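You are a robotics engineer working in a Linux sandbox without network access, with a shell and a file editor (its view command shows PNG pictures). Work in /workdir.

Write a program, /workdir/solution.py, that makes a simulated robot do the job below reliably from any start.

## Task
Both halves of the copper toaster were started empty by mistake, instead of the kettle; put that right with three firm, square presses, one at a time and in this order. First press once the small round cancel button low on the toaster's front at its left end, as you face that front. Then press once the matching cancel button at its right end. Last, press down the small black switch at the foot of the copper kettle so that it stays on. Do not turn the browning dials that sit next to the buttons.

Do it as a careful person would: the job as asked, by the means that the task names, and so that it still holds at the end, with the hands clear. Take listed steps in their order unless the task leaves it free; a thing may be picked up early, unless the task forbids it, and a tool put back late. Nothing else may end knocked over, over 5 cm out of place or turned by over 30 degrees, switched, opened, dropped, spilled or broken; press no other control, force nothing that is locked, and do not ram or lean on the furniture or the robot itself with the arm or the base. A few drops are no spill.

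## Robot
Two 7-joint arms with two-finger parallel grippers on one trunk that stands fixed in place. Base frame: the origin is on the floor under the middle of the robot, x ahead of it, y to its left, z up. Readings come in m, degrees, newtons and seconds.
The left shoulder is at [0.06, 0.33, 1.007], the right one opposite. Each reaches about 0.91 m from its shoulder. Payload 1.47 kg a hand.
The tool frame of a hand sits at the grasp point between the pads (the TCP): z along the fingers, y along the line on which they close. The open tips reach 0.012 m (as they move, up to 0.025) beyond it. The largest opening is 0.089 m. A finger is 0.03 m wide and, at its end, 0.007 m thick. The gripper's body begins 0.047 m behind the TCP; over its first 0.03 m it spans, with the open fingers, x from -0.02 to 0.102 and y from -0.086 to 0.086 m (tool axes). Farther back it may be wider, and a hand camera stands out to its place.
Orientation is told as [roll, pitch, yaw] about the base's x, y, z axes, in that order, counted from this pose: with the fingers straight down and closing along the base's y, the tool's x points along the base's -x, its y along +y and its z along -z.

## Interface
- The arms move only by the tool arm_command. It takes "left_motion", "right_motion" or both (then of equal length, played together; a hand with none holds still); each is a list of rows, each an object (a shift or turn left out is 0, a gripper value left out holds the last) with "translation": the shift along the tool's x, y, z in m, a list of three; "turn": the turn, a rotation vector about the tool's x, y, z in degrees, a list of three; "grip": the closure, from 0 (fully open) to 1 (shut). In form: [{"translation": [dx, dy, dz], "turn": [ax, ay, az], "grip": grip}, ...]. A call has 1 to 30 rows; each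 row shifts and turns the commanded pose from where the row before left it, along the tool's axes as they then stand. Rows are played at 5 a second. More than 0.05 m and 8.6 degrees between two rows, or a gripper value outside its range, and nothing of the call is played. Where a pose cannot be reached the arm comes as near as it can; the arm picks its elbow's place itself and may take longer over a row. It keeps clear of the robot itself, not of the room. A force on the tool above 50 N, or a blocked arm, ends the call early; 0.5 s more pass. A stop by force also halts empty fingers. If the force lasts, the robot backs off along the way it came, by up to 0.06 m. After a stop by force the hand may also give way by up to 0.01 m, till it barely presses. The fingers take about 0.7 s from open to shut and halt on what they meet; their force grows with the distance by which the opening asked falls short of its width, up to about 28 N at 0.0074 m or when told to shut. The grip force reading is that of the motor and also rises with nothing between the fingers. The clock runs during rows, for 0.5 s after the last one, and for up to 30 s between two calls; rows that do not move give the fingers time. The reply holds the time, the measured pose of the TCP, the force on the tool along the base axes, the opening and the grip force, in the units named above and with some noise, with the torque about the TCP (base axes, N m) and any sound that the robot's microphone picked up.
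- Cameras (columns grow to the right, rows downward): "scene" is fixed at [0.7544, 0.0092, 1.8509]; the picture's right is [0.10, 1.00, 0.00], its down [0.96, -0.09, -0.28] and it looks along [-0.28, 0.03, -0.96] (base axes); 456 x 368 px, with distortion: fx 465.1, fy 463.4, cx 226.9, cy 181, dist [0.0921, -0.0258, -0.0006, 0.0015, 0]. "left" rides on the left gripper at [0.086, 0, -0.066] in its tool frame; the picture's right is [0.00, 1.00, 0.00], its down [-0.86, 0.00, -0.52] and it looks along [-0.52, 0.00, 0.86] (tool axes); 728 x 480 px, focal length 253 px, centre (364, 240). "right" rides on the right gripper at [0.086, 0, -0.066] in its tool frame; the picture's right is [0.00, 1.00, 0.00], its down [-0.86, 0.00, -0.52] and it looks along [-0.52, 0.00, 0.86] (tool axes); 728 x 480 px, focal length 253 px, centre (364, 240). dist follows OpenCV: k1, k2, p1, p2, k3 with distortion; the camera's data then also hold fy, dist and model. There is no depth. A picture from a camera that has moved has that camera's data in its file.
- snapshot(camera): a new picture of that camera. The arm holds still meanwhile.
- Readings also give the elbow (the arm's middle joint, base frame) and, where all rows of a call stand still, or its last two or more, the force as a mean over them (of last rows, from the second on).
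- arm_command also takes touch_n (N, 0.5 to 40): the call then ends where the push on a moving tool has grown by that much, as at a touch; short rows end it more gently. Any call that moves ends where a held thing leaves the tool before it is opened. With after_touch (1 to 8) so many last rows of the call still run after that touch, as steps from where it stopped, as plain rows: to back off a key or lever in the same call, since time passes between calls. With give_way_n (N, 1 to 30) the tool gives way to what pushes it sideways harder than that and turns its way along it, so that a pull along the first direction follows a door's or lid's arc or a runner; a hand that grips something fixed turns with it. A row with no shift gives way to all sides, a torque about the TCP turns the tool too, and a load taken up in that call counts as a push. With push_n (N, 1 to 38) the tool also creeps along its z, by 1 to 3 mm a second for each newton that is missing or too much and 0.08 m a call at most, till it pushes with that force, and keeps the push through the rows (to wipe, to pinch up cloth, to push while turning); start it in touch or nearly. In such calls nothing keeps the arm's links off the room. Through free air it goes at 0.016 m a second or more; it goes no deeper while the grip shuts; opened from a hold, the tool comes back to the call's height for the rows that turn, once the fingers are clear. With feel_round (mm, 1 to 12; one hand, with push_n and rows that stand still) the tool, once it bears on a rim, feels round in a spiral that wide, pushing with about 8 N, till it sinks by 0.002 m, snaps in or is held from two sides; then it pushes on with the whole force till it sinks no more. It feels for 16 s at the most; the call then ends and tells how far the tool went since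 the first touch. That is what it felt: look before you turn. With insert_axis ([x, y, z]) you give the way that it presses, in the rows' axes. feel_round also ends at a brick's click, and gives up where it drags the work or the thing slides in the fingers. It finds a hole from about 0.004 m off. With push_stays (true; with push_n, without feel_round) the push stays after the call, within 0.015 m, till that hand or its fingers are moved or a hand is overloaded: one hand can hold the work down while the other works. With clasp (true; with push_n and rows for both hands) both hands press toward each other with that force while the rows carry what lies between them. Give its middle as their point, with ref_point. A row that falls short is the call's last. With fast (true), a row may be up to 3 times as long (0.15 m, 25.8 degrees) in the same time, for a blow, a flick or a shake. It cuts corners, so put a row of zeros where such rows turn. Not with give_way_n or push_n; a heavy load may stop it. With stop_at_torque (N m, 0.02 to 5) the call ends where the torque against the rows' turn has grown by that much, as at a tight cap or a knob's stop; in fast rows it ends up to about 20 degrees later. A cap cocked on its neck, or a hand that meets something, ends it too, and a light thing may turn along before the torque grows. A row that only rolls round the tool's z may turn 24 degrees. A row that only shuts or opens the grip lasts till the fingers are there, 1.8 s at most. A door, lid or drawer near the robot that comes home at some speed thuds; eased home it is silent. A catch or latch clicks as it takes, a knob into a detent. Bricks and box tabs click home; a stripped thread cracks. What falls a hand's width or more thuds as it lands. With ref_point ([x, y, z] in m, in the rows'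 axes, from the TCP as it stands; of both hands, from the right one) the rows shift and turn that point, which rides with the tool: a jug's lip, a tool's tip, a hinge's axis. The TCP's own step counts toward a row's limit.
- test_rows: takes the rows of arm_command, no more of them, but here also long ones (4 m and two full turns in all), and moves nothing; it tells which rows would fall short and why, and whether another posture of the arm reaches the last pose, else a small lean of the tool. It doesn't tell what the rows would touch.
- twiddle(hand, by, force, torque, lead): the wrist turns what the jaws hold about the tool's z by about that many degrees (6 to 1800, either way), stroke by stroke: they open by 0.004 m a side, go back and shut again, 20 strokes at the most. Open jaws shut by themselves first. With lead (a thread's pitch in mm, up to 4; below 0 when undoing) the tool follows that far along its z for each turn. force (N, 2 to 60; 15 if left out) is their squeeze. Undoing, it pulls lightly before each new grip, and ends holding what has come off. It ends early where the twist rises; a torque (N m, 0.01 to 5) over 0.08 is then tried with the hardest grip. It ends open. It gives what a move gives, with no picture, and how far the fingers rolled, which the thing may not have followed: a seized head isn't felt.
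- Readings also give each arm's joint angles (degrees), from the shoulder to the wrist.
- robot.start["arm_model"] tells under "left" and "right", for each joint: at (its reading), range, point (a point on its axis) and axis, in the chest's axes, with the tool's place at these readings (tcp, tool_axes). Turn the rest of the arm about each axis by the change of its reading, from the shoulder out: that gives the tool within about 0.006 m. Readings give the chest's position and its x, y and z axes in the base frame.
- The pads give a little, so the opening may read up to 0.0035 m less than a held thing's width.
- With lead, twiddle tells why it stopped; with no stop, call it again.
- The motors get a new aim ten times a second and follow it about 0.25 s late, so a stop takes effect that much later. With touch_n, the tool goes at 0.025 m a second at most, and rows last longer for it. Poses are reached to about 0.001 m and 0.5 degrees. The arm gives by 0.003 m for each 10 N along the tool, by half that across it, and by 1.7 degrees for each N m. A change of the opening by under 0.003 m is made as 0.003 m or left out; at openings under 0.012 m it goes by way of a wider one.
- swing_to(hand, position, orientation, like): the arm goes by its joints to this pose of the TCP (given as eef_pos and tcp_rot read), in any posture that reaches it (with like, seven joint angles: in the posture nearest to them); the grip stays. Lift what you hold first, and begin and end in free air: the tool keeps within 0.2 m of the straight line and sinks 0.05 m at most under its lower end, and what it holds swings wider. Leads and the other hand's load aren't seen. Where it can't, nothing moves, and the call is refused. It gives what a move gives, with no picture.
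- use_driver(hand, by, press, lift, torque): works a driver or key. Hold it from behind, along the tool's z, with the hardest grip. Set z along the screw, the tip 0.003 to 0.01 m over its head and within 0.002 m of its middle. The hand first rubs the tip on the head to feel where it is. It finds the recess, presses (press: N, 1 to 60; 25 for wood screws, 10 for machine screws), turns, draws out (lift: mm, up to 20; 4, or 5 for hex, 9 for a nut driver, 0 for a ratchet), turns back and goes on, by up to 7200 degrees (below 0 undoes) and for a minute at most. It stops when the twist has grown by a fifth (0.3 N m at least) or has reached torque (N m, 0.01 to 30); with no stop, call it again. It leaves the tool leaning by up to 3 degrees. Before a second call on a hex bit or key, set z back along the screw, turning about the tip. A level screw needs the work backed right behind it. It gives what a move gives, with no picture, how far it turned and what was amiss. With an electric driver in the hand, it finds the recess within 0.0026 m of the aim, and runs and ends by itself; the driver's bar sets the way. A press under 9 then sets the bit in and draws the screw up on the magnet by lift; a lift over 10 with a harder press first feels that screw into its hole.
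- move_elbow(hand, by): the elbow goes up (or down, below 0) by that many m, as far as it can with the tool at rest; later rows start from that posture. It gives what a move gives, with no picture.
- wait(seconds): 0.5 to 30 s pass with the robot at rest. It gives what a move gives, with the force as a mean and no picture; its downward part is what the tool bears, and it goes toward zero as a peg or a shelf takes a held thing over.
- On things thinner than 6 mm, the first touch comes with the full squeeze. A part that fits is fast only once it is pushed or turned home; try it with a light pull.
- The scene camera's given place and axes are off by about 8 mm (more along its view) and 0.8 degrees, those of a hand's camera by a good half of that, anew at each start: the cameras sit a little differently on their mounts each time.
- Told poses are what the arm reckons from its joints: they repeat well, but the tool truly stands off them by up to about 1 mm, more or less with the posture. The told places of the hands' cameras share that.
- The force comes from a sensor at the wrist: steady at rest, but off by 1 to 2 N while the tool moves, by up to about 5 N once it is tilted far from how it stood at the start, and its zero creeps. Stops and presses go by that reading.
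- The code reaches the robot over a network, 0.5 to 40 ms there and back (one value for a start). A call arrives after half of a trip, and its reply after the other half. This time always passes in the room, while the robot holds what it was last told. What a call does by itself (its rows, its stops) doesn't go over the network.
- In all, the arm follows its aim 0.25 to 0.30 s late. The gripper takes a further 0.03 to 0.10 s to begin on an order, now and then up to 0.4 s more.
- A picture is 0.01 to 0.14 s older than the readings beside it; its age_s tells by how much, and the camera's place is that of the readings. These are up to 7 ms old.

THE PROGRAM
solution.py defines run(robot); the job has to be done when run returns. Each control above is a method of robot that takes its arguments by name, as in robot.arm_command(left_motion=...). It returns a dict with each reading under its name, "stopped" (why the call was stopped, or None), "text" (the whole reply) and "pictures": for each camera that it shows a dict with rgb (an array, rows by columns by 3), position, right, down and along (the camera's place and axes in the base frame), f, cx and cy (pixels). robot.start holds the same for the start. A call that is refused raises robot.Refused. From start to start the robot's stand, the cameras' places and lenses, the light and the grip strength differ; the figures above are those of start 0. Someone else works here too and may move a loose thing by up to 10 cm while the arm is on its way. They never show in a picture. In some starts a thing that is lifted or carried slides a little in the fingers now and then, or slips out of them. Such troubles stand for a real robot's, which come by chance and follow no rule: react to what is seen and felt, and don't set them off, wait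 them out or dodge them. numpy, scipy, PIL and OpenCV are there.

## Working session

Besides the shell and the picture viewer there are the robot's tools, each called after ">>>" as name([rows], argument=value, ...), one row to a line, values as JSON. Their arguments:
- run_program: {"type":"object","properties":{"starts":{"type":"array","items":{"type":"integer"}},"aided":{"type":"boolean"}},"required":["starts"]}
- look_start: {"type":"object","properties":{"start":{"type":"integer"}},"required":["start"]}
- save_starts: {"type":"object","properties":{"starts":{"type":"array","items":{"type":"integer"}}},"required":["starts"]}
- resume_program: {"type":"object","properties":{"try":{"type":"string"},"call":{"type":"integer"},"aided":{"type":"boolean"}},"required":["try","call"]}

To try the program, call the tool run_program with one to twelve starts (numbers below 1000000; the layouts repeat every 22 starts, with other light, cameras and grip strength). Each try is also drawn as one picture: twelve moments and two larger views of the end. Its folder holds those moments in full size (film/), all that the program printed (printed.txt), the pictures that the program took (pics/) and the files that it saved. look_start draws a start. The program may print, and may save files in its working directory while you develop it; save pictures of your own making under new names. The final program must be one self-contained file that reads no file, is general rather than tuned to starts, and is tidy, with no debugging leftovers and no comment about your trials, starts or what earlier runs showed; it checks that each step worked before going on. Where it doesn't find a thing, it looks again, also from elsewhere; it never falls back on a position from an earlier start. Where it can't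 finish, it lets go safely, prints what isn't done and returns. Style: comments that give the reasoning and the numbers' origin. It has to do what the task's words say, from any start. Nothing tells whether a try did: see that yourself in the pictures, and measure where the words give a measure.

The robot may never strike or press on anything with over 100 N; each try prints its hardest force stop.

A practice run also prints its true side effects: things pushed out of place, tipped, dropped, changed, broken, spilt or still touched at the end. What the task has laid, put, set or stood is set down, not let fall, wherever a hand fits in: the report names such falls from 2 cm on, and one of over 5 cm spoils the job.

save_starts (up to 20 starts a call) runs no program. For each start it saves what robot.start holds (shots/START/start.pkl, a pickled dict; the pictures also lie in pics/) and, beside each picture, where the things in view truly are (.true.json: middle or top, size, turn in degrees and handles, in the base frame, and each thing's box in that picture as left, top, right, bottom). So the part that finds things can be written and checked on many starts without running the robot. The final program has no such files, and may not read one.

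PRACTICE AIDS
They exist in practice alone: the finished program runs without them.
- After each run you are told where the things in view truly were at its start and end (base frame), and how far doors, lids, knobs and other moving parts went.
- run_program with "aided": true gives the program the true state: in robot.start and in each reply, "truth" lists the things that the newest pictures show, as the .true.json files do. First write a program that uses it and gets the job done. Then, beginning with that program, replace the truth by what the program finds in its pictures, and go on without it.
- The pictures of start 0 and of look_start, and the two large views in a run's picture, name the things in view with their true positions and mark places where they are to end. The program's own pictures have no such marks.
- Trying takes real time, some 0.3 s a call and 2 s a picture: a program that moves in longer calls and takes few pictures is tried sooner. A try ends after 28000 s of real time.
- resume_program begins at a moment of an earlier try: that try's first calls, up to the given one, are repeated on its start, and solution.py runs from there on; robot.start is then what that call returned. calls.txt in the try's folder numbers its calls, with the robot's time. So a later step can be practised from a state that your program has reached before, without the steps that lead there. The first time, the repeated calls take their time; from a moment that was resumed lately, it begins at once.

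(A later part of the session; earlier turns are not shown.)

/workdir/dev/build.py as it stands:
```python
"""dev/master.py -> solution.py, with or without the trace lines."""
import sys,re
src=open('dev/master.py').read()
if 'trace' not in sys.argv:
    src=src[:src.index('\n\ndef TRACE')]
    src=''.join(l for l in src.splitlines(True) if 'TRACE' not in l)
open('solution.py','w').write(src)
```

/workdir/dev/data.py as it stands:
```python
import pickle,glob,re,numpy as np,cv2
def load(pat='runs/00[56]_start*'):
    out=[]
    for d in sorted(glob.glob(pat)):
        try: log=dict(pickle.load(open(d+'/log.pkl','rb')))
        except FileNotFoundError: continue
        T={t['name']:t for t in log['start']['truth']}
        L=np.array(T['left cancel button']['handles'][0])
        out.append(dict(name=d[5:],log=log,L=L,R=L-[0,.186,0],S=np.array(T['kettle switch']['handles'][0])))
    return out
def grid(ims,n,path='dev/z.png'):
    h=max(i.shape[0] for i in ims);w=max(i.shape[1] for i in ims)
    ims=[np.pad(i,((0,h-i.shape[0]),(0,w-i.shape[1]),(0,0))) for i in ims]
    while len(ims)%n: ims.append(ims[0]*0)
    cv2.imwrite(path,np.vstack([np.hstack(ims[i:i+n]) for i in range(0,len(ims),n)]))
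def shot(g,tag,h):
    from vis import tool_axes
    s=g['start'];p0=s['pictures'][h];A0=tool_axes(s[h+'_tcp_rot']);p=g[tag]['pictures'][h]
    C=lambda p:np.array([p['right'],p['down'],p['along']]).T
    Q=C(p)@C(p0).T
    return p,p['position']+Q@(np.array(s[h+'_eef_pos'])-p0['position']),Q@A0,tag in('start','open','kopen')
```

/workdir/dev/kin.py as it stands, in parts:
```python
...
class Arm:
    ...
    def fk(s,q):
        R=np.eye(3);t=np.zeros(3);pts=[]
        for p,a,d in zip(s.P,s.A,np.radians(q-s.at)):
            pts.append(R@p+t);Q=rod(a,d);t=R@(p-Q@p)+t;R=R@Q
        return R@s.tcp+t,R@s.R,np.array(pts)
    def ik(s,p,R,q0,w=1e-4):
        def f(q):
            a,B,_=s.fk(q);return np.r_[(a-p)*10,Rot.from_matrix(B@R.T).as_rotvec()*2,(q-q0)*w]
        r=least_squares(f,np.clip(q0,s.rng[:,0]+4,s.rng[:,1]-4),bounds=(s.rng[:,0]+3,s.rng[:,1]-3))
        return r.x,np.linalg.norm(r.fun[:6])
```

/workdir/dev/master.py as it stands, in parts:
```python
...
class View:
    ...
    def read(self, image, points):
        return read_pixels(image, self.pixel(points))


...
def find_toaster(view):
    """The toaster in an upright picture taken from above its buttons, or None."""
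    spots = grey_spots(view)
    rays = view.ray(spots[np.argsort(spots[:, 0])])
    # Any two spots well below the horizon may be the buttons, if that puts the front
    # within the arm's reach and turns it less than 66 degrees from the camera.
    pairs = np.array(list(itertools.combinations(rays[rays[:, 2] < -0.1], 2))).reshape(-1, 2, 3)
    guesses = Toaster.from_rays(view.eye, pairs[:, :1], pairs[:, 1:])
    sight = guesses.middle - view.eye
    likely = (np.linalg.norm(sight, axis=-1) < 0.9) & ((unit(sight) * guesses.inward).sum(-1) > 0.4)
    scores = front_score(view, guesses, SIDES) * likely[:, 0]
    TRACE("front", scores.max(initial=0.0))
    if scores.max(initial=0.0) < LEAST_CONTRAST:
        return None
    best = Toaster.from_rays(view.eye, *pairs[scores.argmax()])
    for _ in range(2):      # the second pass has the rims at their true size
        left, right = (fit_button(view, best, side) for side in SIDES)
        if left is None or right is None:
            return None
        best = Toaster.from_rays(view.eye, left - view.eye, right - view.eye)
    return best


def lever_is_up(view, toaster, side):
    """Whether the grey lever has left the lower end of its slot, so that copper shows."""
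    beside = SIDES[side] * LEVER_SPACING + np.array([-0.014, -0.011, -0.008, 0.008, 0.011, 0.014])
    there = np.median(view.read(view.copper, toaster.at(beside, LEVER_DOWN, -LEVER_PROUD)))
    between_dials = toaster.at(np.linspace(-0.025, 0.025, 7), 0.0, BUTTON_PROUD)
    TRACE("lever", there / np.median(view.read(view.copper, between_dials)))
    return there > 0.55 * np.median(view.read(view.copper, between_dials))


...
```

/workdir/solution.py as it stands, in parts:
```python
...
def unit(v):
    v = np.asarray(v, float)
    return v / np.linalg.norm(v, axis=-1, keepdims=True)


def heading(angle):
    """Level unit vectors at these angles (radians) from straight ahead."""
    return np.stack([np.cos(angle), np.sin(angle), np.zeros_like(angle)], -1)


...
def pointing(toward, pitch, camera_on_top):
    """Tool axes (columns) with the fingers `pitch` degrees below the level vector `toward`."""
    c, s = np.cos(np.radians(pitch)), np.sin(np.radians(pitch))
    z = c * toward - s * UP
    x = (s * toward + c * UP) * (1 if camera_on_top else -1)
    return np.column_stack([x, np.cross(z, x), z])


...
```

```bash
cd /workdir; sed -n '/    def arrived/,$p' solution.py; python3 -m pyflakes solution.py 2>&1 | head
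```

```text
    def arrived(self):
        """Whether the hand is at its aim, within five times the arm's own accuracy."""
        (wanted, wanted_axes), (tcp, axes) = self.aim, self.pose()
        self.aim = tcp, axes        # stops and limits move the commanded pose to the true one
        askew = np.degrees(Rotation.from_matrix(wanted_axes.T @ axes).magnitude())
        return not self.reply["stopped"] and np.linalg.norm(tcp - wanted) < 0.005 and askew < 2.5

    def enter(self, tip, axes):
        """Like `move`, but towards a control; `leave` retraces it.

        It is slow and ends at a light touch, as someone may have shifted things since
        the last picture.
        """
        tcp, now = self.aim
        self.way_back.append((tcp + TIP_SHUT * now[:, 2], now))
        self.go(tip, axes, 0.005, rest=2, touch_n=GUARD_FORCE)
        return self.arrived()

    def leave(self, keep=0):
        """Back out the way the hand came in, but for the first `keep` moves."""
        while len(self.way_back) > keep:
            self.move(*self.way_back.pop())

    def picture(self):
        return self.robot.snapshot(camera=self.side)["pictures"][self.side]

    def look(self):
        return View(self.picture(), self.mount)

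    def calibrate(self):
        """Find the camera's mount error on the fingertips, and leave them shut."""
        tcp, axes = self.pose()
        outward = 1 if self.side == "left" else -1
        # Dark things behind the fingers spoil the fit; a few cm away the ground differs.
        for shift in ([0, 0, 0], [-0.04, 0.03 * outward, 0], [0.03, 0.03 * outward, 0.03]):
            if any(shift):
                self.move(tcp + TIP_SHUT * axes[:, 2] + shift, axes)
            pictures = []
            for grip in (0.0, 1.0):
                self.play([{"grip": grip}])
                pictures.append(self.picture())
            self.mount = find_mount(*pictures, *self.pose())
            if self.mount is not None:
                return
        raise Failure(f"the {self.side} camera does not show the fingertips clearly")

    def press(self, target, direction, travel, limit, axes):
        """Press a control once and let it go; tells whether the way to it was free.

        One smooth stroke takes it nearly home. Steps of 1 mm, each worth about 3 N on
        this arm, then firm the push up. The hand never eases off in between, as it
        would at a stop by touch, so the control is not worked twice.
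        """
        moves_in, unloaded = len(self.way_back), self.reading("wrist_force")
        if not self.enter(target - 2 * SIGHT_ERROR * direction, axes):
            self.leave(keep=moves_in)
            return False
        # Past home, allow also for the arm's give: 0.7 mm for each newton at its softest.
        for depth in np.arange(travel - 0.001, travel + SIGHT_ERROR + 0.0007 * limit, 0.001):
            self.go(target + depth * direction, axes, 0.0015)
            push = (unloaded - self.reading("wrist_force")) @ direction
            if self.reply["stopped"]:
                self.aim = self.pose()
                break
            if push > (FIRM_FORCE if "click" in self.heard else limit):
                break
        self.leave(keep=moves_in)
        return True


# ------------------------------------------------------------------------------ the job

# Places (fingertips, yaw, pitch) from which each hand searches the counter ahead, the
# first also being its place of rest. They are fixed to the robot: in front of the chest,
# above worktop height, and clear of the other arm.
SEARCH = {
    "right": [([0.47, -0.08, 1.10], 0, 10), ([0.43, -0.08, 1.17], 0, 25),
              ([0.47, -0.16, 1.10], 20, 10), ([0.47, -0.08, 1.10], -25, 10)],
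    "left": [([0.41, 0.21, 1.20], 0, 65), ([0.40, 0.13, 1.24], 15, 55),
             ([0.44, 0.17, 1.17], 5, 70)],
}

# The right arm's posture for pointing forward (from its joint model): elbow up, and the
# wrist's offset above the tool's axis, where it stays clear of the counter.
FORWARD_JOINTS = [40.0, -25.0, 5.0, 143.0, -103.0, 48.0, 118.0]


def search_poses(hand):
    return [(np.array(tip), pointing(heading(np.radians(yaw)), pitch, hand.side == "right"))
            for tip, yaw, pitch in SEARCH[hand.side]]


def face_toaster(hand, toaster=None):
    """Look at the toaster from straight in front; returns the view and the toaster.

    From 0.11 m the whole front is in the picture, and it could be pushed 0.1 m closer
    without meeting the fingers. From 0.03 m above the row, the copper mirrors the plain
    counter rather than the robot.
    """
    def sightings():
        yield toaster
        for pose in search_poses(hand):
            hand.move(*pose)
            yield find_toaster(hand.look())

    for rough in sightings():
        if rough is not None:
            hand.move(rough.at(0.0, 0.03, -0.11), pointing(rough.inward, BUTTON_PITCH, True))
            view = hand.look()
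            found = find_toaster(view)
            if found is not None:
                return view, found
    raise Failure("the toaster's buttons are not in sight")


def press_button(hand, side, toaster):
    """Go in, look once more, press and come back; tells whether the press was made."""
    seen, axes = toaster.buttons[side], pointing(toaster.inward, BUTTON_PITCH, True)
    pressed = False
    # From 0.065 m the button shows well above the fingertips, and nearly face on.
    if hand.enter(seen - 0.065 * toaster.inward, axes):
        view = hand.look()
        button = fit_button(view, toaster, side)
        # Had the toaster been moved, a dial could pass for the button by its rim alone.
        if (button is not None and np.linalg.norm(button - seen) < SAME_PLACE
                and front_score(view, toaster, [side]) > LEAST_CONTRAST):
            pressed = hand.press(button, toaster.inward, BUTTON_TRAVEL, BUTTON_LIMIT, axes)
    hand.leave()
    return pressed


def cancel_half(hand, side, view, toaster):
    """Cancel one half, starting and ending as `face_toaster` leaves the hand."""
    for _ in range(TRIES):
        was_on, hand.heard = not lever_is_up(view, toaster, side), ""
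        pressed = press_button(hand, side, toaster)
        view, toaster = face_toaster(hand, toaster)
        lever_up = lever_is_up(view, toaster, side)
        # The button is to be pressed once, so only an attempt that left no sign is
        # made again. The signs are its click, and the lever seen or heard to pop up.
        if "click" in hand.heard:
            if lever_up or "pop" in hand.heard:
                return view, toaster
            raise Failure(f"the {side} cancel button clicked, but its lever stayed down")
        if pressed and was_on and lever_up:
            return view, toaster
    raise Failure(f"the {side} cancel button could not be pressed")


def look_down_on(kettle, outward, radius, height):
    """The pose for the switch's press, at a radius from the kettle and a height over the switch."""
    tip = kettle + radius * outward + (SWITCH_HEIGHT + height) * UP
    return tip, pointing(-outward, SWITCH_PITCH, False)


def hover_over_switch(hand, toaster, kettle, outward):
    """Go in from this side of the kettle; returns the switch and the tool's axes, or None.

    The camera is on the side away from the kettle, so that only the hand's flat side
    passes it. The first look, 0.16 m out, clears the spout; the hand comes to it from
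    0.27 m out, beyond the 0.1 m that the kettle may have been moved.
    """
    if not hand.enter(*look_down_on(kettle, outward, 0.27, 0.13)):
        return None
    pose, earlier = look_down_on(kettle, outward, 0.16, 0.10), None
    for _ in range(TRIES + 1):
        if not hand.enter(*pose):
            return None
        view = hand.look()
        kettle = find_kettle(view, toaster)
        switch = None if kettle is None else find_switch(view, kettle)
        if switch is None:
            return None
        if earlier is not None and np.linalg.norm(switch - earlier) < SAME_PLACE:
            return switch, pose[1]
        # From lower than 0.06 m the paddle would merge with the black base behind it.
        away = (switch - kettle) * [1, 1, 0]
        pose, earlier = look_down_on(kettle, unit(away), np.linalg.norm(away), 0.06), switch
    return None


def switch_on_kettle(hand, toaster):
    """Press the kettle's switch down, and see its lamp stay lit with the finger off it."""
    for pose in search_poses(hand):
        hand.move(*pose)
        view = hand.look()
        kettle = find_kettle(view, toaster)
        if kettle is None:
            continue
        # Where the switch does not stand out from afar, the hand goes closer along the
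        # line of sight, the one way that is known to be free.
        switch = find_switch(view, kettle)
        outward = heading(bearing((view.eye if switch is None else switch) - kettle))
        hover = hover_over_switch(hand, toaster, kettle, outward)
        lit = False
        if hover is not None:
            switch, axes = hover
            hand.heard = ""
            hand.press(switch, -UP, SWITCH_TRAVEL, SWITCH_LIMIT, axes)
            lit = lamp_is_lit(hand.look(), switch)
        hand.leave()
        if lit:
            return
    raise Failure("the kettle's switch was not reached, or its lamp did not stay lit")


def withdraw(hand):
    hand.leave()
    hand.move(*search_poses(hand)[0])


def run(robot):
    left, right = Hand(robot, "left"), Hand(robot, "right")
    to_do = ["left cancel button", "right cancel button", "kettle switch"]
    working = None      # the hand that is out over the counter
    try:
        # The toaster's timer runs out within about 95 s, so nothing below dawdles.
        left.calibrate()
        right.calibrate()
        withdraw(left)
        if not right.swing(*search_poses(right)[0], FORWARD_JOINTS):
            raise Failure("the right hand could not be turned forward")

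        working = right
        view, toaster = face_toaster(right)
        for side in ("left", "right"):
            view, toaster = cancel_half(right, side, view, toaster)
            print(f"Done: {to_do.pop(0)}.")
        withdraw(right)

        working = left
        switch_on_kettle(left, toaster)
        print(f"Done: {to_do.pop(0)}.")
    except (Failure, robot.Refused) as reason:
        print(f"Not done: {', '.join(to_do)} ({reason}).")
    if working is not None:
        try:
            withdraw(working)
        except robot.Refused as reason:
            print(f"The {working.side} hand could not be drawn back ({reason}).")
python3.13: No module named pyflakes
```

```bash
cd /workdir; sed -n 1,30p dev/kin.py; grep -n -i "joint" runs/006_start2/printed.txt | head -5; python3 - <<'E'
import pickle,numpy as np
log=dict(pickle.load(open('runs/006_start2/log.pkl','rb')))
for k,v in log.items():
    if 'right_joint angles' in v: print(k,np.round(v['right_joint angles'],0),v['right_eef_pos'])
E
```

```text
import numpy as np
from scipy.spatial.transform import Rotation as Rot
from scipy.optimize import least_squares
R0=np.diag([-1.,1,-1])
def rpy2R(r): return Rot.from_euler('xyz',r,degrees=True).as_matrix()@R0
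def R2rpy(R): return Rot.from_matrix(R@R0).as_euler('xyz',degrees=True)
def frame(z,xh):
    z=np.array(z,float);z/=np.linalg.norm(z);x=np.array(xh,float);x-=z*(x@z);x/=np.linalg.norm(x)
    return np.column_stack([x,np.cross(z,x),z])
def fwd(tilt,yaw=0):
    t,y=np.radians([tilt,yaw]);return frame([np.cos(t)*np.cos(y),np.cos(t)*np.sin(y),-np.sin(t)],[0,0,1])
def rod(a,t):
    K=np.array([[0,-a[2],a[1]],[a[2],0,-a[0]],[-a[1],a[0],0]]);return np.eye(3)+np.sin(t)*K+(1-np.cos(t))*K@K
class Arm:
    def __init__(s,st,h):
        m=st['arm_model'][h];c=np.array(st['chest position'])
        s.at=np.array(m['at']);s.rng=np.array(m['range']);s.P=np.array(m['point'])+c;s.A=np.array(m['axis']);s.A/=np.linalg.norm(s.A,axis=1)[:,None]
        s.tcp=np.array(m['tcp'])+c;s.R=np.array(m['tool_axes']).T
    def fk(s,q):
        R=np.eye(3);t=np.zeros(3);pts=[]
        for p,a,d in zip(s.P,s.A,np.radians(q-s.at)):
            pts.append(R@p+t);Q=rod(a,d);t=R@(p-Q@p)+t;R=R@Q
        return R@s.tcp+t,R@s.R,np.array(pts)
    def ik(s,p,R,q0,w=1e-4):
        def f(q):
            a,B,_=s.fk(q);return np.r_[(a-p)*10,Rot.from_matrix(B@R.T).as_rotvec()*2,(q-q0)*w]
        r=least_squares(f,np.clip(q0,s.rng[:,0]+4,s.rng[:,1]-4),bounds=(s.rng[:,0]+3,s.rng[:,1]-3))
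        return r.x,np.linalg.norm(r.fun[:6])
start [  49.  -13.  -11.   95.   -3.   98. -142.] [0.3774, -0.1038, 1.183]
```

```bash
cd /workdir; python3 - <<'E'
import sys,glob,pickle,numpy as np
sys.path.insert(0,'dev');sys.path.insert(0,'.')
from kin import *
import solution as S
np.set_printoptions(precision=3,suppress=True,linewidth=170)
A=S.pointing(S.heading(np.array(0.)),10,True);goal=np.array([.47,-.08,1.1])-.025*A[:,2]
R=[]
for f in glob.glob('shots/*/start.pkl'):
    st=pickle.load(open(f,'rb'));arm=Arm(st,'right');q0=np.array(st['right_joint angles']);q1,e=arm.ik(goal,A,np.array(S.FORWARD_JOINTS))
    P=np.array([arm.fk(q0+(q1-q0)*t)[0] for t in np.linspace(0,1,41)]);u=S.unit(P[-1]-P[0]);L=np.linalg.norm(P[-1]-P[0])
    d=P-P[0];dev=np.linalg.norm(d-np.clip(d@u,0,L)[:,None]*u,axis=1).max()
    dev2=np.linalg.norm(P-np.linspace(P[0],P[-1],41),axis=1).max()
    R.append([dev,dev2,P[:,2].min()-min(P[0,2],P[-1,2]),P[:,1].max(),P[:,0].max()])
R=np.array(R);print('dev, dev(same t), sink, ymax, xmax',R.min(0),R.max(0),np.sort(R[:,1]),sep='\n')
E
```

```text
dev, dev(same t), sink, ymax, xmax
[ 0.076  0.098  0.    -0.08   0.469]
[ 0.127  0.127  0.    -0.046  0.492]
[0.098 0.098 0.099 0.1   0.1   0.101 0.101 0.103 0.103 0.105 0.111 0.111 0.111 0.113 0.114 0.115 0.115 0.116 0.118 0.119 0.119 0.12  0.12  0.121 0.123 0.125 0.126 0.127]
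```

```bash
cd /workdir; python3 - <<'E'
p='dev/master.py';s=open(p).read()
def rep(a,b):
    global s
    assert s.count(a)==1,(s.count(a),a)
    s=s.replace(a,b)
rep("        # The toaster's timer runs out within about 95 s, so nothing below dawdles.\n","")
rep('''    # within the arm's reach and turns it less than 66 degrees from the camera.
''','''    # within the arm's reach and turns it less than 66 degrees from the camera. They are
    # all scored at once, since the toaster's timer runs on meanwhile.
''')
rep('''    return there > 0.55 * np.median(''','''    # The lever has next to no colour, bare copper two thirds or more of that in the row.
    return there > 0.45 * np.median(''')
rep('''# Places (fingertips, yaw, pitch) from''','''# Places (fingertips, yaw, pitch) from''')
rep('''        self.aim = tcp, axes        # stops and limits move the commanded pose to the true one''',
    '''        self.aim = tcp, axes        # stops and limits move the commanded pose to the measured one''')
open(p,'w').write(s)
E
python3 dev/build.py; awk 'length>100' solution.py; grep -n -i -E "trace|open\(|truth|start [0-9]" solution.py; python3 -c "import solution"; wc -l solution.py; tail -c 200 solution.py | cat -A | tail -3; md5sum solution.py
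```

```text
469:        """Like `move`, but towards a control; `leave` retraces it.
699 solution.py
            withdraw(working)$
        except robot.Refused as reason:$
            print(f"The {working.side} hand could not be drawn back ({reason}).")$
7b7001dfe00241ab4202d70786d8247a  solution.py
```

>>> run_program(starts=[200,201,202,203,204,205,206,207,208,209,210,211])

```text
start 200: the program ran to its end; ended at 98 s after 54 calls; force stops 0; side effects: none; picture: runs/012_start200/film.png
truly, at the start (base frame, m): left cancel button middle [0.711, 0.058, 0.965], slid to -0.0 (shut 0.0, open 0.003); right cancel button middle [0.711, -0.128, 0.965], slid to -0.0 (shut 0.0, open 0.003); kettle switch middle [0.624, 0.154, 0.949], turned to 0.0 degrees (shut 0.0, open 14.0); right browning dial middle [0.707, -0.085, 0.965], turned to 100.0 degrees (shut 0.0, open 250.0)
truly, at the end (base frame, m): left cancel button middle [0.711, 0.058, 0.965], slid to -0.0 (shut 0.0, open 0.003); right cancel button middle [0.711, -0.128, 0.965], slid to -0.0 (shut 0.0, open 0.003); kettle switch middle [0.625, 0.155, 0.939], turned to 14.0 degrees (shut 0.0, open 14.0); right browning dial middle [0.707, -0.085, 0.965], turned to 100.0 degrees (shut 0.0, open 250.0); left browning dial middle [0.707, 0.015, 0.965], turned to 100.0 degrees (shut 0.0, open 250.0); kettle lid middle [0.702, 0.25, 1.088], turned to -0.0 degrees (shut 0.0, open 105.0); kettle middle [0.696, 0.256, 1.063], turned -50.0 degrees; right toaster lever middle [0.802, -0.1, 1.029], slid to -0.0 (shut 0.0, open 0.068); left toaster lever middle [0.802, 0.03, 1.029], slid to -0.0 (shut 0.0, open 0.068); toaster middle [0.845, -0.035, 1.007], turned -90.0 degrees;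 kettle base middle [0.705, 0.25, 0.921], turned 8.0 degrees
truly, parts that move: left cancel button slides from 0 (shut) to 3 (open) mm: -0 at the start, -0 to 3 on the way, -0 at the end; right cancel button slides from 0 (shut) to 3 (open) mm: -0 at the start, -0 to 3 on the way, -0 at the end; kettle switch turns from 0 (shut) to 14 (open) degrees: 0 at the start, 0 to 14 on the way, 14 at the end; right browning dial turns from 0 (shut) to 250 (open) degrees: 100 at the start, 100 to 100 on the way, 100 at the end; kettle lid turns from 0 (shut) to 105 (open) degrees: -0 at the start, -0 to -0 on the way, -0 at the end; left browning dial turns from 0 (shut) to 250 (open) degrees: 100 at the start, 100 to 100 on the way, 100 at the end; right toaster lever slides from 0 (shut) to 68 (open) mm: 67.3 at the start, -0 to 67.5 on the way, -0 at the end; left toaster lever slides from 0 (shut) to 68 (open) mm: 67.3 at the start, -0 to 67.3 on the way, -0 at the end
Done: left cancel button.
Done: right cancel button.
Done: kettle switch.

start 201: the program ran to its end; ended at 102 s after 56 calls; force stops 0; side effects: none; picture: runs/012_start201/film.png
truly, at the start (base frame, m): left cancel button middle [0.761, 0.058, 0.965], slid to -0.0 (shut 0.0, open 0.003); right cancel button middle [0.761, -0.128, 0.965], slid to -0.0 (shut 0.0, open 0.003); kettle switch middle [0.674, 0.154, 0.949], turned to 0.0 degrees (shut 0.0, open 14.0)
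truly, at the end (base frame, m): left cancel button middle [0.761, 0.058, 0.965], slid to -0.0 (shut 0.0, open 0.003); right cancel button middle [0.761, -0.128, 0.965], slid to -0.0 (shut 0.0, open 0.003); kettle switch middle [0.675, 0.154, 0.939], turned to 14.0 degrees (shut 0.0, open 14.0); right browning dial middle [0.757, -0.085, 0.965], turned to 100.0 degrees (shut 0.0, open 250.0); left browning dial middle [0.757, 0.015, 0.965], turned to 100.0 degrees (shut 0.0, open 250.0); kettle lid middle [0.752, 0.25, 1.088], turned to -0.0 degrees (shut 0.0, open 105.0); kettle middle [0.746, 0.256, 1.063], turned -50.0 degrees; right toaster lever middle [0.852, -0.1, 1.029], slid to -0.0 (shut 0.0, open 0.068); left toaster lever middle [0.852, 0.03, 1.029], slid to -0.0 (shut 0.0, open 0.068)
truly, parts that move: left cancel button slides from 0 (shut) to 3 (open) mm: -0 at the start, -0 to 3 on the way, -0 at the end; right cancel button slides from 0 (shut) to 3 (open) mm: -0 at the start, -0 to 3 on the way, -0 at the end; kettle switch turns from 0 (shut) to 14 (open) degrees: 0 at the start, 0 to 14 on the way, 14 at the end; kettle lid turns from 0 (shut) to 105 (open) degrees: -0 at the start, -0 to -0 on the way, -0 at the end; right browning dial turns from 0 (shut) to 250 (open) degrees: 100 at the start, 100 to 100 on the way, 100 at the end; left browning dial turns from 0 (shut) to 250 (open) degrees: 100 at the start, 100 to 100 on the way, 100 at the end; right toaster lever slides from 0 (shut) to 68 (open) mm: 67.3 at the start, -0 to 67.5 on the way, -0 at the end; left toaster lever slides from 0 (shut) to 68 (open) mm: 67.3 at the start, -0 to 67.3 on the way, -0 at the end
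Done: left cancel button.
Done: right cancel button.
Done: kettle switch.

start 202: the program ran to its end; ended at 101 s after 59 calls; force stops 0; side effects: none; picture: runs/012_start202/film.png
truly, at the start (base frame, m): left cancel button middle [0.711, 0.108, 0.965], slid to -0.0 (shut 0.0, open 0.003); right cancel button middle [0.711, -0.078, 0.965], slid to -0.0 (shut 0.0, open 0.003); kettle switch middle [0.624, 0.204, 0.949], turned to 0.0 degrees (shut 0.0, open 14.0); kettle lid middle [0.702, 0.3, 1.088], turned to -0.0 degrees (shut 0.0, open 105.0); kettle middle [0.696, 0.306, 1.063], turned -50.0 degrees; right browning dial middle [0.707, -0.035, 0.965], turned to 100.0 degrees (shut 0.0, open 250.0)
truly, at the end (base frame, m): left cancel button middle [0.711, 0.108, 0.965], slid to -0.0 (shut 0.0, open 0.003); right cancel button middle [0.711, -0.078, 0.965], slid to -0.0 (shut 0.0, open 0.003); kettle switch middle [0.625, 0.204, 0.939], turned to 14.0 degrees (shut 0.0, open 14.0); right browning dial middle [0.707, -0.035, 0.965], turned to 100.0 degrees (shut 0.0, open 250.0); left browning dial middle [0.707, 0.065, 0.965], turned to 100.0 degrees (shut 0.0, open 250.0); kettle lid middle [0.702, 0.3, 1.088], turned to -0.0 degrees (shut 0.0, open 105.0); right toaster lever middle [0.802, -0.05, 1.029], slid to -0.0 (shut 0.0, open 0.068); kettle middle [0.696, 0.306, 1.063], turned -50.0 degrees; left toaster lever middle [0.802, 0.08, 1.029], slid to -0.0 (shut 0.0, open 0.068); toaster middle [0.845, 0.015, 1.007], turned -90.0 degrees; kettle base middle [0.705, 0.3, 0.921], turned 8.0 degrees
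truly, parts that move: left cancel button slides from 0 (shut) to 3 (open) mm: -0 at the start, -0 to 3 on the way, -0 at the end; right cancel button slides from 0 (shut) to 3 (open) mm: -0 at the start, -0 to 3 on the way, -0 at the end; kettle switch turns from 0 (shut) to 14 (open) degrees: 0 at the start, 0 to 14 on the way, 14 at the end; kettle lid turns from 0 (shut) to 105 (open) degrees: -0 at the start, -0 to -0 on the way, -0 at the end; right browning dial turns from 0 (shut) to 250 (open) degrees: 100 at the start, 100 to 100 on the way, 100 at the end; left browning dial turns from 0 (shut) to 250 (open) degrees: 100 at the start, 100 to 100 on the way, 100 at the end; right toaster lever slides from 0 (shut) to 68 (open) mm: 67.3 at the start, -0 to 67.5 on the way, -0 at the end; left toaster lever slides from 0 (shut) to 68 (open) mm: 67.3 at the start, -0 to 67.5 on the way, -0 at the end
Done: left cancel button.
Done: right cancel button.
Done: kettle switch.

start 203: the program ran to its end; ended at 98 s after 56 calls; force stops 0; side effects: none; picture: runs/012_start203/film.png
truly, at the start (base frame, m): left cancel button middle [0.711, 0.058, 0.965], slid to -0.0 (shut 0.0, open 0.003); right cancel button middle [0.711, -0.128, 0.965], slid to -0.0 (shut 0.0, open 0.003); kettle switch middle [0.624, 0.154, 0.949], turned to 0.0 degrees (shut 0.0, open 14.0); kettle lid middle [0.702, 0.25, 1.088], turned to -0.0 degrees (shut 0.0, open 105.0); kettle middle [0.696, 0.256, 1.063], turned -50.0 degrees
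truly, at the end (base frame, m): left cancel button middle [0.711, 0.058, 0.965], slid to -0.0 (shut 0.0, open 0.003); right cancel button middle [0.711, -0.128, 0.965], slid to -0.0 (shut 0.0, open 0.003); kettle switch middle [0.625, 0.154, 0.939], turned to 14.0 degrees (shut 0.0, open 14.0); right browning dial middle [0.707, -0.085, 0.965], turned to 100.0 degrees (shut 0.0, open 250.0); left browning dial middle [0.707, 0.015, 0.965], turned to 100.0 degrees (shut 0.0, open 250.0); kettle lid middle [0.702, 0.25, 1.088], turned to -0.0 degrees (shut 0.0, open 105.0); kettle middle [0.696, 0.256, 1.063], turned -50.0 degrees; right toaster lever middle [0.802, -0.1, 1.029], slid to -0.0 (shut 0.0, open 0.068); left toaster lever middle [0.802, 0.03, 1.029], slid to -0.0 (shut 0.0, open 0.068); toaster middle [0.845, -0.035, 1.007], turned -90.0 degrees; kettle base middle [0.705, 0.25, 0.921], turned 8.0 degrees
truly, parts that move: left cancel button slides from 0 (shut) to 3 (open) mm: -0 at the start, -0 to 3 on the way, -0 at the end; right cancel button slides from 0 (shut) to 3 (open) mm: -0 at the start, -0 to 3 on the way, -0 at the end; kettle switch turns from 0 (shut) to 14 (open) degrees: 0 at the start, 0 to 14 on the way, 14 at the end; kettle lid turns from 0 (shut) to 105 (open) degrees: -0 at the start, -0 to -0 on the way, -0 at the end; left browning dial turns from 0 (shut) to 250 (open) degrees: 100 at the start, 100 to 100 on the way, 100 at the end; right browning dial turns from 0 (shut) to 250 (open) degrees: 100 at the start, 100 to 100 on the way, 100 at the end; right toaster lever slides from 0 (shut) to 68 (open) mm: 67.3 at the start, -0 to 67.5 on the way, -0 at the end; left toaster lever slides from 0 (shut) to 68 (open) mm: 67.3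 at the start, -0 to 67.3 on the way, -0 at the end
Done: left cancel button.
Done: right cancel button.
Done: kettle switch.

start 204: the program ran to its end; ended at 100 s after 55 calls; force stops 0; side effects: none; picture: runs/012_start204/film.png
truly, at the start (base frame, m): left cancel button middle [0.761, 0.058, 0.965], slid to -0.0 (shut 0.0, open 0.003); right cancel button middle [0.761, -0.128, 0.965], slid to -0.0 (shut 0.0, open 0.003); kettle switch middle [0.674, 0.154, 0.949], turned to 0.0 degrees (shut 0.0, open 14.0); right browning dial middle [0.757, -0.085, 0.965], turned to 100.0 degrees (shut 0.0, open 250.0)
truly, at the end (base frame, m): left cancel button middle [0.761, 0.058, 0.965], slid to -0.0 (shut 0.0, open 0.003); right cancel button middle [0.761, -0.128, 0.965], slid to -0.0 (shut 0.0, open 0.003); kettle switch middle [0.675, 0.154, 0.939], turned to 14.0 degrees (shut 0.0, open 14.0); right browning dial middle [0.757, -0.085, 0.965], turned to 100.0 degrees (shut 0.0, open 250.0); left browning dial middle [0.757, 0.015, 0.965], turned to 100.0 degrees (shut 0.0, open 250.0); kettle lid middle [0.752, 0.25, 1.088], turned to -0.0 degrees (shut 0.0, open 105.0); kettle middle [0.746, 0.256, 1.063], turned -50.0 degrees; right toaster lever middle [0.852, -0.1, 1.029], slid to -0.0 (shut 0.0, open 0.068); left toaster lever middle [0.852, 0.03, 1.029], slid to -0.0 (shut 0.0, open 0.068)
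truly, parts that move: left cancel button slides from 0 (shut) to 3 (open) mm: -0 at the start, -0 to 3 on the way, -0 at the end; right cancel button slides from 0 (shut) to 3 (open) mm: -0 at the start, -0 to 3 on the way, -0 at the end; kettle switch turns from 0 (shut) to 14 (open) degrees: 0 at the start, 0 to 14 on the way, 14 at the end; right browning dial turns from 0 (shut) to 250 (open) degrees: 100 at the start, 100 to 100 on the way, 100 at the end; kettle lid turns from 0 (shut) to 105 (open) degrees: -0 at the start, -0 to -0 on the way, -0 at the end; left browning dial turns from 0 (shut) to 250 (open) degrees: 100 at the start, 100 to 100 on the way, 100 at the end; right toaster lever slides from 0 (shut) to 68 (open) mm: 67.3 at the start, -0 to 67.5 on the way, -0 at the end; left toaster lever slides from 0 (shut) to 68 (open) mm: 67.3 at the start, -0 to 67.3 on the way, -0 at the end
Done: left cancel button.
Done: right cancel button.
Done: kettle switch.

start 205: the program ran to its end; ended at 98 s after 56 calls; force stops 0; side effects: none; picture: runs/012_start205/film.png
truly, at the start (base frame, m): left cancel button middle [0.711, 0.108, 0.965], slid to -0.0 (shut 0.0, open 0.003); right cancel button middle [0.711, -0.078, 0.965], slid to -0.0 (shut 0.0, open 0.003); kettle switch middle [0.624, 0.204, 0.949], turned to 0.0 degrees (shut 0.0, open 14.0); kettle lid middle [0.702, 0.3, 1.088], turned to -0.0 degrees (shut 0.0, open 105.0); right browning dial middle [0.707, -0.035, 0.965], turned to 100.0 degrees (shut 0.0, open 250.0); kettle middle [0.696, 0.306, 1.063], turned -50.0 degrees; left browning dial middle [0.707, 0.065, 0.965], turned to 100.0 degrees (shut 0.0, open 250.0)
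truly, at the end (base frame, m): left cancel button middle [0.711, 0.108, 0.965], slid to -0.0 (shut 0.0, open 0.003); right cancel button middle [0.711, -0.078, 0.965], slid to -0.0 (shut 0.0, open 0.003); kettle switch middle [0.625, 0.205, 0.939], turned to 14.0 degrees (shut 0.0, open 14.0); right browning dial middle [0.707, -0.035, 0.965], turned to 100.0 degrees (shut 0.0, open 250.0); left browning dial middle [0.707, 0.065, 0.965], turned to 100.0 degrees (shut 0.0, open 250.0); kettle lid middle [0.702, 0.3, 1.088], turned to -0.0 degrees (shut 0.0, open 105.0); right toaster lever middle [0.802, -0.05, 1.029], slid to -0.0 (shut 0.0, open 0.068); kettle middle [0.696, 0.306, 1.063], turned -50.0 degrees; left toaster lever middle [0.802, 0.08, 1.029], slid to -0.0 (shut 0.0, open 0.068); toaster middle [0.845, 0.015, 1.007], turned -90.0 degrees; kettle base middle [0.705, 0.3, 0.921], turned 8.0 degrees
truly, parts that move: left cancel button slides from 0 (shut) to 3 (open) mm: -0 at the start, -0 to 3 on the way, -0 at the end; right cancel button slides from 0 (shut) to 3 (open) mm: -0 at the start, -0 to 3 on the way, -0 at the end; kettle switch turns from 0 (shut) to 14 (open) degrees: 0 at the start, 0 to 14 on the way, 14 at the end; kettle lid turns from 0 (shut) to 105 (open) degrees: -0 at the start, -0 to -0 on the way, -0 at the end; right browning dial turns from 0 (shut) to 250 (open) degrees: 100 at the start, 100 to 100 on the way, 100 at the end; left browning dial turns from 0 (shut) to 250 (open) degrees: 100 at the start, 100 to 100 on the way, 100 at the end; right toaster lever slides from 0 (shut) to 68 (open) mm: 67.3 at the start, -0 to 67.5 on the way, -0 at the end; left toaster lever slides from 0 (shut) to 68 (open) mm: 67.3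 at the start, -0 to 67.3 on the way, -0 at the end
Done: left cancel button.
Done: right cancel button.
Done: kettle switch.

start 206: the program ran to its end; ended at 97 s after 53 calls; force stops 0; side effects: none; picture: runs/012_start206/film.png
truly, at the start (base frame, m): left cancel button middle [0.711, 0.058, 0.965], slid to -0.0 (shut 0.0, open 0.003); right cancel button middle [0.711, -0.128, 0.965], slid to -0.0 (shut 0.0, open 0.003); kettle switch middle [0.624, 0.154, 0.949], turned to 0.0 degrees (shut 0.0, open 14.0); kettle lid middle [0.702, 0.25, 1.088], turned to -0.0 degrees (shut 0.0, open 105.0); kettle middle [0.696, 0.256, 1.063], turned -50.0 degrees; right browning dial middle [0.707, -0.085, 0.965], turned to 100.0 degrees (shut 0.0, open 250.0)
truly, at the end (base frame, m): left cancel button middle [0.711, 0.058, 0.965], slid to -0.0 (shut 0.0, open 0.003); right cancel button middle [0.711, -0.128, 0.965], slid to -0.0 (shut 0.0, open 0.003); kettle switch middle [0.625, 0.154, 0.939], turned to 14.0 degrees (shut 0.0, open 14.0); right browning dial middle [0.707, -0.085, 0.965], turned to 100.0 degrees (shut 0.0, open 250.0); left browning dial middle [0.707, 0.015, 0.965], turned to 100.0 degrees (shut 0.0, open 250.0); kettle lid middle [0.702, 0.25, 1.088], turned to -0.0 degrees (shut 0.0, open 105.0); kettle middle [0.696, 0.256, 1.063], turned -50.0 degrees; right toaster lever middle [0.802, -0.1, 1.029], slid to -0.0 (shut 0.0, open 0.068); left toaster lever middle [0.802, 0.03, 1.029], slid to -0.0 (shut 0.0, open 0.068); toaster middle [0.845, -0.035, 1.007], turned -90.0 degrees; kettle base middle [0.705, 0.25, 0.921], turned 8.0 degrees
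truly, parts that move: left cancel button slides from 0 (shut) to 3 (open) mm: -0 at the start, -0 to 3 on the way, -0 at the end; right cancel button slides from 0 (shut) to 3 (open) mm: -0 at the start, -0 to 3 on the way, -0 at the end; kettle switch turns from 0 (shut) to 14 (open) degrees: 0 at the start, 0 to 14 on the way, 14 at the end; kettle lid turns from 0 (shut) to 105 (open) degrees: -0 at the start, -0 to -0 on the way, -0 at the end; right browning dial turns from 0 (shut) to 250 (open) degrees: 100 at the start, 100 to 100 on the way, 100 at the end; left browning dial turns from 0 (shut) to 250 (open) degrees: 100 at the start, 100 to 100 on the way, 100 at the end; right toaster lever slides from 0 (shut) to 68 (open) mm: 67.3 at the start, -0 to 67.5 on the way, -0 at the end; left toaster lever slides from 0 (shut) to 68 (open) mm: 67.3 at the start, -0 to 67.3 on the way, -0 at the end
Done: left cancel button.
Done: right cancel button.
Done: kettle switch.

start 207: the program ran to its end; ended at 100 s after 55 calls; force stops 0; side effects: none; picture: runs/012_start207/film.png
truly, at the start (base frame, m): left cancel button middle [0.761, 0.058, 0.965], slid to -0.0 (shut 0.0, open 0.003); right cancel button middle [0.761, -0.128, 0.965], slid to -0.0 (shut 0.0, open 0.003); kettle switch middle [0.674, 0.154, 0.949], turned to 0.0 degrees (shut 0.0, open 14.0)
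truly, at the end (base frame, m): left cancel button middle [0.761, 0.058, 0.965], slid to -0.0 (shut 0.0, open 0.003); right cancel button middle [0.761, -0.128, 0.965], slid to -0.0 (shut 0.0, open 0.003); kettle switch middle [0.675, 0.155, 0.939], turned to 14.0 degrees (shut 0.0, open 14.0); right browning dial middle [0.757, -0.085, 0.965], turned to 100.0 degrees (shut 0.0, open 250.0); left browning dial middle [0.757, 0.015, 0.965], turned to 100.0 degrees (shut 0.0, open 250.0); kettle lid middle [0.752, 0.25, 1.088], turned to -0.0 degrees (shut 0.0, open 105.0); kettle middle [0.746, 0.256, 1.063], turned -50.0 degrees; right toaster lever middle [0.852, -0.1, 1.029], slid to -0.0 (shut 0.0, open 0.068); left toaster lever middle [0.852, 0.03, 1.029], slid to -0.0 (shut 0.0, open 0.068)
truly, parts that move: left cancel button slides from 0 (shut) to 3 (open) mm: -0 at the start, -0 to 3 on the way, -0 at the end; right cancel button slides from 0 (shut) to 3 (open) mm: -0 at the start, -0 to 3 on the way, -0 at the end; kettle switch turns from 0 (shut) to 14 (open) degrees: 0 at the start, 0 to 14 on the way, 14 at the end; kettle lid turns from 0 (shut) to 105 (open) degrees: -0 at the start, -0 to -0 on the way, -0 at the end; right browning dial turns from 0 (shut) to 250 (open) degrees: 100 at the start, 100 to 100 on the way, 100 at the end; left browning dial turns from 0 (shut) to 250 (open) degrees: 100 at the start, 100 to 100 on the way, 100 at the end; right toaster lever slides from 0 (shut) to 68 (open) mm: 67.3 at the start, -0 to 67.5 on the way, -0 at the end; left toaster lever slides from 0 (shut) to 68 (open) mm: 67.3 at the start, -0 to 67.3 on the way, -0 at the end
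Done: left cancel button.
Done: right cancel button.
Done: kettle switch.

start 208: the program ran to its end; ended at 98 s after 53 calls; force stops 0; side effects: none; picture: runs/012_start208/film.png
truly, at the start (base frame, m): left cancel button middle [0.711, 0.108, 0.965], slid to -0.0 (shut 0.0, open 0.003); right cancel button middle [0.711, -0.078, 0.965], slid to -0.0 (shut 0.0, open 0.003); kettle switch middle [0.624, 0.204, 0.949], turned to 0.0 degrees (shut 0.0, open 14.0); right browning dial middle [0.707, -0.035, 0.965], turned to 100.0 degrees (shut 0.0, open 250.0); kettle lid middle [0.702, 0.3, 1.088], turned to -0.0 degrees (shut 0.0, open 105.0); left browning dial middle [0.707, 0.065, 0.965], turned to 100.0 degrees (shut 0.0, open 250.0); kettle middle [0.696, 0.306, 1.063], turned -50.0 degrees
truly, at the end (base frame, m): left cancel button middle [0.711, 0.108, 0.965], slid to -0.0 (shut 0.0, open 0.003); right cancel button middle [0.711, -0.078, 0.965], slid to -0.0 (shut 0.0, open 0.003); kettle switch middle [0.625, 0.204, 0.939], turned to 14.0 degrees (shut 0.0, open 14.0); right browning dial middle [0.707, -0.035, 0.965], turned to 100.0 degrees (shut 0.0, open 250.0); left browning dial middle [0.707, 0.065, 0.965], turned to 100.0 degrees (shut 0.0, open 250.0); kettle lid middle [0.702, 0.3, 1.088], turned to -0.0 degrees (shut 0.0, open 105.0); right toaster lever middle [0.802, -0.05, 1.029], slid to -0.0 (shut 0.0, open 0.068); kettle middle [0.696, 0.306, 1.063], turned -50.0 degrees; left toaster lever middle [0.802, 0.08, 1.029], slid to -0.0 (shut 0.0, open 0.068); toaster middle [0.845, 0.015, 1.007], turned -90.0 degrees; kettle base middle [0.705, 0.3, 0.921], turned 8.0 degrees
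truly, parts that move: left cancel button slides from 0 (shut) to 3 (open) mm: -0 at the start, -0 to 3 on the way, -0 at the end; right cancel button slides from 0 (shut) to 3 (open) mm: -0 at the start, -0 to 3 on the way, -0 at the end; kettle switch turns from 0 (shut) to 14 (open) degrees: 0 at the start, 0 to 14 on the way, 14 at the end; right browning dial turns from 0 (shut) to 250 (open) degrees: 100 at the start, 100 to 100 on the way, 100 at the end; kettle lid turns from 0 (shut) to 105 (open) degrees: -0 at the start, -0 to -0 on the way, -0 at the end; left browning dial turns from 0 (shut) to 250 (open) degrees: 100 at the start, 100 to 100 on the way, 100 at the end; right toaster lever slides from 0 (shut) to 68 (open) mm: 67.3 at the start, -0 to 67.5 on the way, -0 at the end; left toaster lever slides from 0 (shut) to 68 (open) mm: 67.3 at the start, -0 to 67.3 on the way, -0 at the end
Done: left cancel button.
Done: right cancel button.
Done: kettle switch.

start 209: the program ran to its end; ended at 101 s after 56 calls; force stops 0; side effects: none; picture: runs/012_start209/film.png
truly, at the start (base frame, m): left cancel button middle [0.711, 0.058, 0.965], slid to -0.0 (shut 0.0, open 0.003); right cancel button middle [0.711, -0.128, 0.965], slid to -0.0 (shut 0.0, open 0.003); kettle switch middle [0.624, 0.154, 0.949], turned to 0.0 degrees (shut 0.0, open 14.0); kettle lid middle [0.702, 0.25, 1.088], turned to -0.0 degrees (shut 0.0, open 105.0); kettle middle [0.696, 0.256, 1.063], turned -50.0 degrees; right browning dial middle [0.707, -0.085, 0.965], turned to 100.0 degrees (shut 0.0, open 250.0)
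truly, at the end (base frame, m): left cancel button middle [0.711, 0.058, 0.965], slid to -0.0 (shut 0.0, open 0.003); right cancel button middle [0.711, -0.128, 0.965], slid to -0.0 (shut 0.0, open 0.003); kettle switch middle [0.625, 0.155, 0.939], turned to 14.0 degrees (shut 0.0, open 14.0); right browning dial middle [0.707, -0.085, 0.965], turned to 100.0 degrees (shut 0.0, open 250.0); left browning dial middle [0.707, 0.015, 0.965], turned to 100.0 degrees (shut 0.0, open 250.0); kettle lid middle [0.702, 0.25, 1.088], turned to -0.0 degrees (shut 0.0, open 105.0); kettle middle [0.696, 0.256, 1.063], turned -50.0 degrees; right toaster lever middle [0.802, -0.1, 1.029], slid to -0.0 (shut 0.0, open 0.068); left toaster lever middle [0.802, 0.03, 1.029], slid to -0.0 (shut 0.0, open 0.068); toaster middle [0.845, -0.035, 1.007], turned -90.0 degrees; kettle base middle [0.705, 0.25, 0.921], turned 8.0 degrees
truly, parts that move: left cancel button slides from 0 (shut) to 3 (open) mm: -0 at the start, -0 to 3 on the way, -0 at the end; right cancel button slides from 0 (shut) to 3 (open) mm: -0 at the start, -0 to 3 on the way, -0 at the end; kettle switch turns from 0 (shut) to 14 (open) degrees: 0 at the start, 0 to 14 on the way, 14 at the end; kettle lid turns from 0 (shut) to 105 (open) degrees: -0 at the start, -0 to -0 on the way, -0 at the end; right browning dial turns from 0 (shut) to 250 (open) degrees: 100 at the start, 100 to 100 on the way, 100 at the end; left browning dial turns from 0 (shut) to 250 (open) degrees: 100 at the start, 100 to 100 on the way, 100 at the end; right toaster lever slides from 0 (shut) to 68 (open) mm: 67.3 at the start, -0 to 67.5 on the way, -0 at the end; left toaster lever slides from 0 (shut) to 68 (open) mm: 67.3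 at the start, -0 to 67.3 on the way, -0 at the end
Done: left cancel button.
Done: right cancel button.
Done: kettle switch.

start 210: the program ran to its end; ended at 98 s after 56 calls; force stops 0; side effects: none; picture: runs/012_start210/film.png
truly, at the start (base frame, m): left cancel button middle [0.711, 0.108, 0.965], slid to -0.0 (shut 0.0, open 0.003); right cancel button middle [0.711, -0.078, 0.965], slid to -0.0 (shut 0.0, open 0.003); kettle switch middle [0.624, 0.204, 0.949], turned to 0.0 degrees (shut 0.0, open 14.0); right browning dial middle [0.707, -0.035, 0.965], turned to 100.0 degrees (shut 0.0, open 250.0); kettle lid middle [0.702, 0.3, 1.088], turned to -0.0 degrees (shut 0.0, open 105.0); left browning dial middle [0.707, 0.065, 0.965], turned to 100.0 degrees (shut 0.0, open 250.0); kettle middle [0.696, 0.306, 1.063], turned -50.0 degrees
truly, at the end (base frame, m): left cancel button middle [0.711, 0.108, 0.965], slid to -0.0 (shut 0.0, open 0.003); right cancel button middle [0.711, -0.078, 0.965], slid to -0.0 (shut 0.0, open 0.003); kettle switch middle [0.625, 0.204, 0.939], turned to 14.0 degrees (shut 0.0, open 14.0); right browning dial middle [0.707, -0.035, 0.965], turned to 100.0 degrees (shut 0.0, open 250.0); left browning dial middle [0.707, 0.065, 0.965], turned to 100.0 degrees (shut 0.0, open 250.0); kettle lid middle [0.702, 0.3, 1.088], turned to -0.0 degrees (shut 0.0, open 105.0); right toaster lever middle [0.802, -0.05, 1.029], slid to -0.0 (shut 0.0, open 0.068); kettle middle [0.696, 0.306, 1.063], turned -50.0 degrees; left toaster lever middle [0.802, 0.08, 1.029], slid to -0.0 (shut 0.0, open 0.068); toaster middle [0.845, 0.015, 1.007], turned -90.0 degrees; kettle base middle [0.705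, 0.3, 0.921], turned 8.0 degrees
truly, parts that move: left cancel button slides from 0 (shut) to 3 (open) mm: -0 at the start, -0 to 3 on the way, -0 at the end; right cancel button slides from 0 (shut) to 3 (open) mm: -0 at the start, -0 to 3 on the way, -0 at the end; kettle switch turns from 0 (shut) to 14 (open) degrees: 0 at the start, 0 to 14 on the way, 14 at the end; right browning dial turns from 0 (shut) to 250 (open) degrees: 100 at the start, 100 to 100 on the way, 100 at the end; kettle lid turns from 0 (shut) to 105 (open) degrees: -0 at the start, -0 to -0 on the way, -0 at the end; left browning dial turns from 0 (shut) to 250 (open) degrees: 100 at the start, 100 to 100 on the way, 100 at the end; right toaster lever slides from 0 (shut) to 68 (open) mm: 67.3 at the start, -0 to 67.5 on the way, -0 at the end; left toaster lever slides from 0 (shut) to 68 (open) mm: 67.3 at the start, -0 to 67.3 on the way, -0 at the end
Done: left cancel button.
Done: right cancel button.
Done: kettle switch.

start 211: the program ran to its end; ended at 100 s after 58 calls; force stops 0; side effects: none; picture: runs/012_start211/film.png
truly, at the start (base frame, m): left cancel button middle [0.711, 0.058, 0.965], slid to -0.0 (shut 0.0, open 0.003); right cancel button middle [0.711, -0.128, 0.965], slid to -0.0 (shut 0.0, open 0.003); kettle switch middle [0.624, 0.154, 0.949], turned to 0.0 degrees (shut 0.0, open 14.0); kettle lid middle [0.702, 0.25, 1.088], turned to -0.0 degrees (shut 0.0, open 105.0); kettle middle [0.696, 0.256, 1.063], turned -50.0 degrees
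truly, at the end (base frame, m): left cancel button middle [0.711, 0.058, 0.965], slid to -0.0 (shut 0.0, open 0.003); right cancel button middle [0.711, -0.128, 0.965], slid to -0.0 (shut 0.0, open 0.003); kettle switch middle [0.625, 0.154, 0.939], turned to 14.0 degrees (shut 0.0, open 14.0); right browning dial middle [0.707, -0.085, 0.965], turned to 100.0 degrees (shut 0.0, open 250.0); left browning dial middle [0.707, 0.015, 0.965], turned to 100.0 degrees (shut 0.0, open 250.0); kettle lid middle [0.702, 0.25, 1.088], turned to -0.0 degrees (shut 0.0, open 105.0); kettle middle [0.696, 0.256, 1.063], turned -50.0 degrees; right toaster lever middle [0.802, -0.1, 1.029], slid to -0.0 (shut 0.0, open 0.068); left toaster lever middle [0.802, 0.03, 1.029], slid to -0.0 (shut 0.0, open 0.068); toaster middle [0.845, -0.035, 1.007], turned -90.0 degrees; kettle base middle [0.705, 0.25, 0.921], turned 8.0 degrees
truly, parts that move: left cancel button slides from 0 (shut) to 3 (open) mm: -0 at the start, -0 to 3 on the way, -0 at the end; right cancel button slides from 0 (shut) to 3 (open) mm: -0 at the start, -0 to 3 on the way, -0 at the end; kettle switch turns from 0 (shut) to 14 (open) degrees: 0 at the start, 0 to 14 on the way, 14 at the end; kettle lid turns from 0 (shut) to 105 (open) degrees: -0 at the start, -0 to -0 on the way, -0 at the end; left browning dial turns from 0 (shut) to 250 (open) degrees: 100 at the start, 100 to 100 on the way, 100 at the end; right browning dial turns from 0 (shut) to 250 (open) degrees: 100 at the start, 100 to 100 on the way, 100 at the end; right toaster lever slides from 0 (shut) to 68 (open) mm: 67.3 at the start, -0 to 67.5 on the way, -0 at the end; left toaster lever slides from 0 (shut) to 68 (open) mm: 67.3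 at the start, -0 to 67.3 on the way, -0 at the end
Done: left cancel button.
Done: right cancel button.
Done: kettle switch.
```

```bash
cd /workdir; md5sum solution.py runs/012_start200/solution.py runs/012_start211/solution.py; python3 - <<'E'
import sys,glob,cv2,numpy as np
sys.path.insert(0,'dev')
from data import grid
ims=[]
for d in sorted(glob.glob('runs/012_start*')):
    snaps=[l.split()[1] for l in open(d+'/calls.txt') if 'snapshot' in l]
    fs=sorted(f for f in glob.glob(d+'/pics/*.png') if not f.split('/')[-1].startswith('000'))
    R=[(f,t) for f,t in zip(fs,snaps) if 'right' in f];L=[(f,t) for f,t in zip(fs,snaps) if 'left' in f]
    print(d[9:],len(R),len(L),'right lever seen up at',R[-1][1],'s')
    for (f,t),box in [(R[5],(20,270,190,540)),(R[7],(20,270,190,540)),(L[-2],(140,290,259,469)),(L[-1],(140,290,259,469))]:
        im=cv2.resize(cv2.imread(f)[box[0]:box[1],box[2]:box[3]],(175,125),interpolation=cv2.INTER_AREA)
        cv2.putText(im,f'{d[-3:]} {t}s',(3,120),0,.45,(0,255,0),1);ims.append(im)
grid(ims,8)
E
```

```text
7b7001dfe00241ab4202d70786d8247a  solution.py
7b7001dfe00241ab4202d70786d8247a  runs/012_start200/solution.py
7b7001dfe00241ab4202d70786d8247a  runs/012_start211/solution.py
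start200 8 6 right lever seen up at 54.4 s
start201 8 6 right lever seen up at 56.3 s
start202 8 6 right lever seen up at 59.2 s
start203 8 6 right lever seen up at 54.1 s
start204 8 6 right lever seen up at 53.4 s
start205 8 6 right lever seen up at 54.5 s
start206 8 6 right lever seen up at 53.5 s
start207 8 6 right lever seen up at 56.0 s
start208 8 6 right lever seen up at 55.5 s
start209 8 6 right lever seen up at 55.9 s
start210 8 6 right lever seen up at 53.7 s
start211 8 6 right lever seen up at 55.3 s
```

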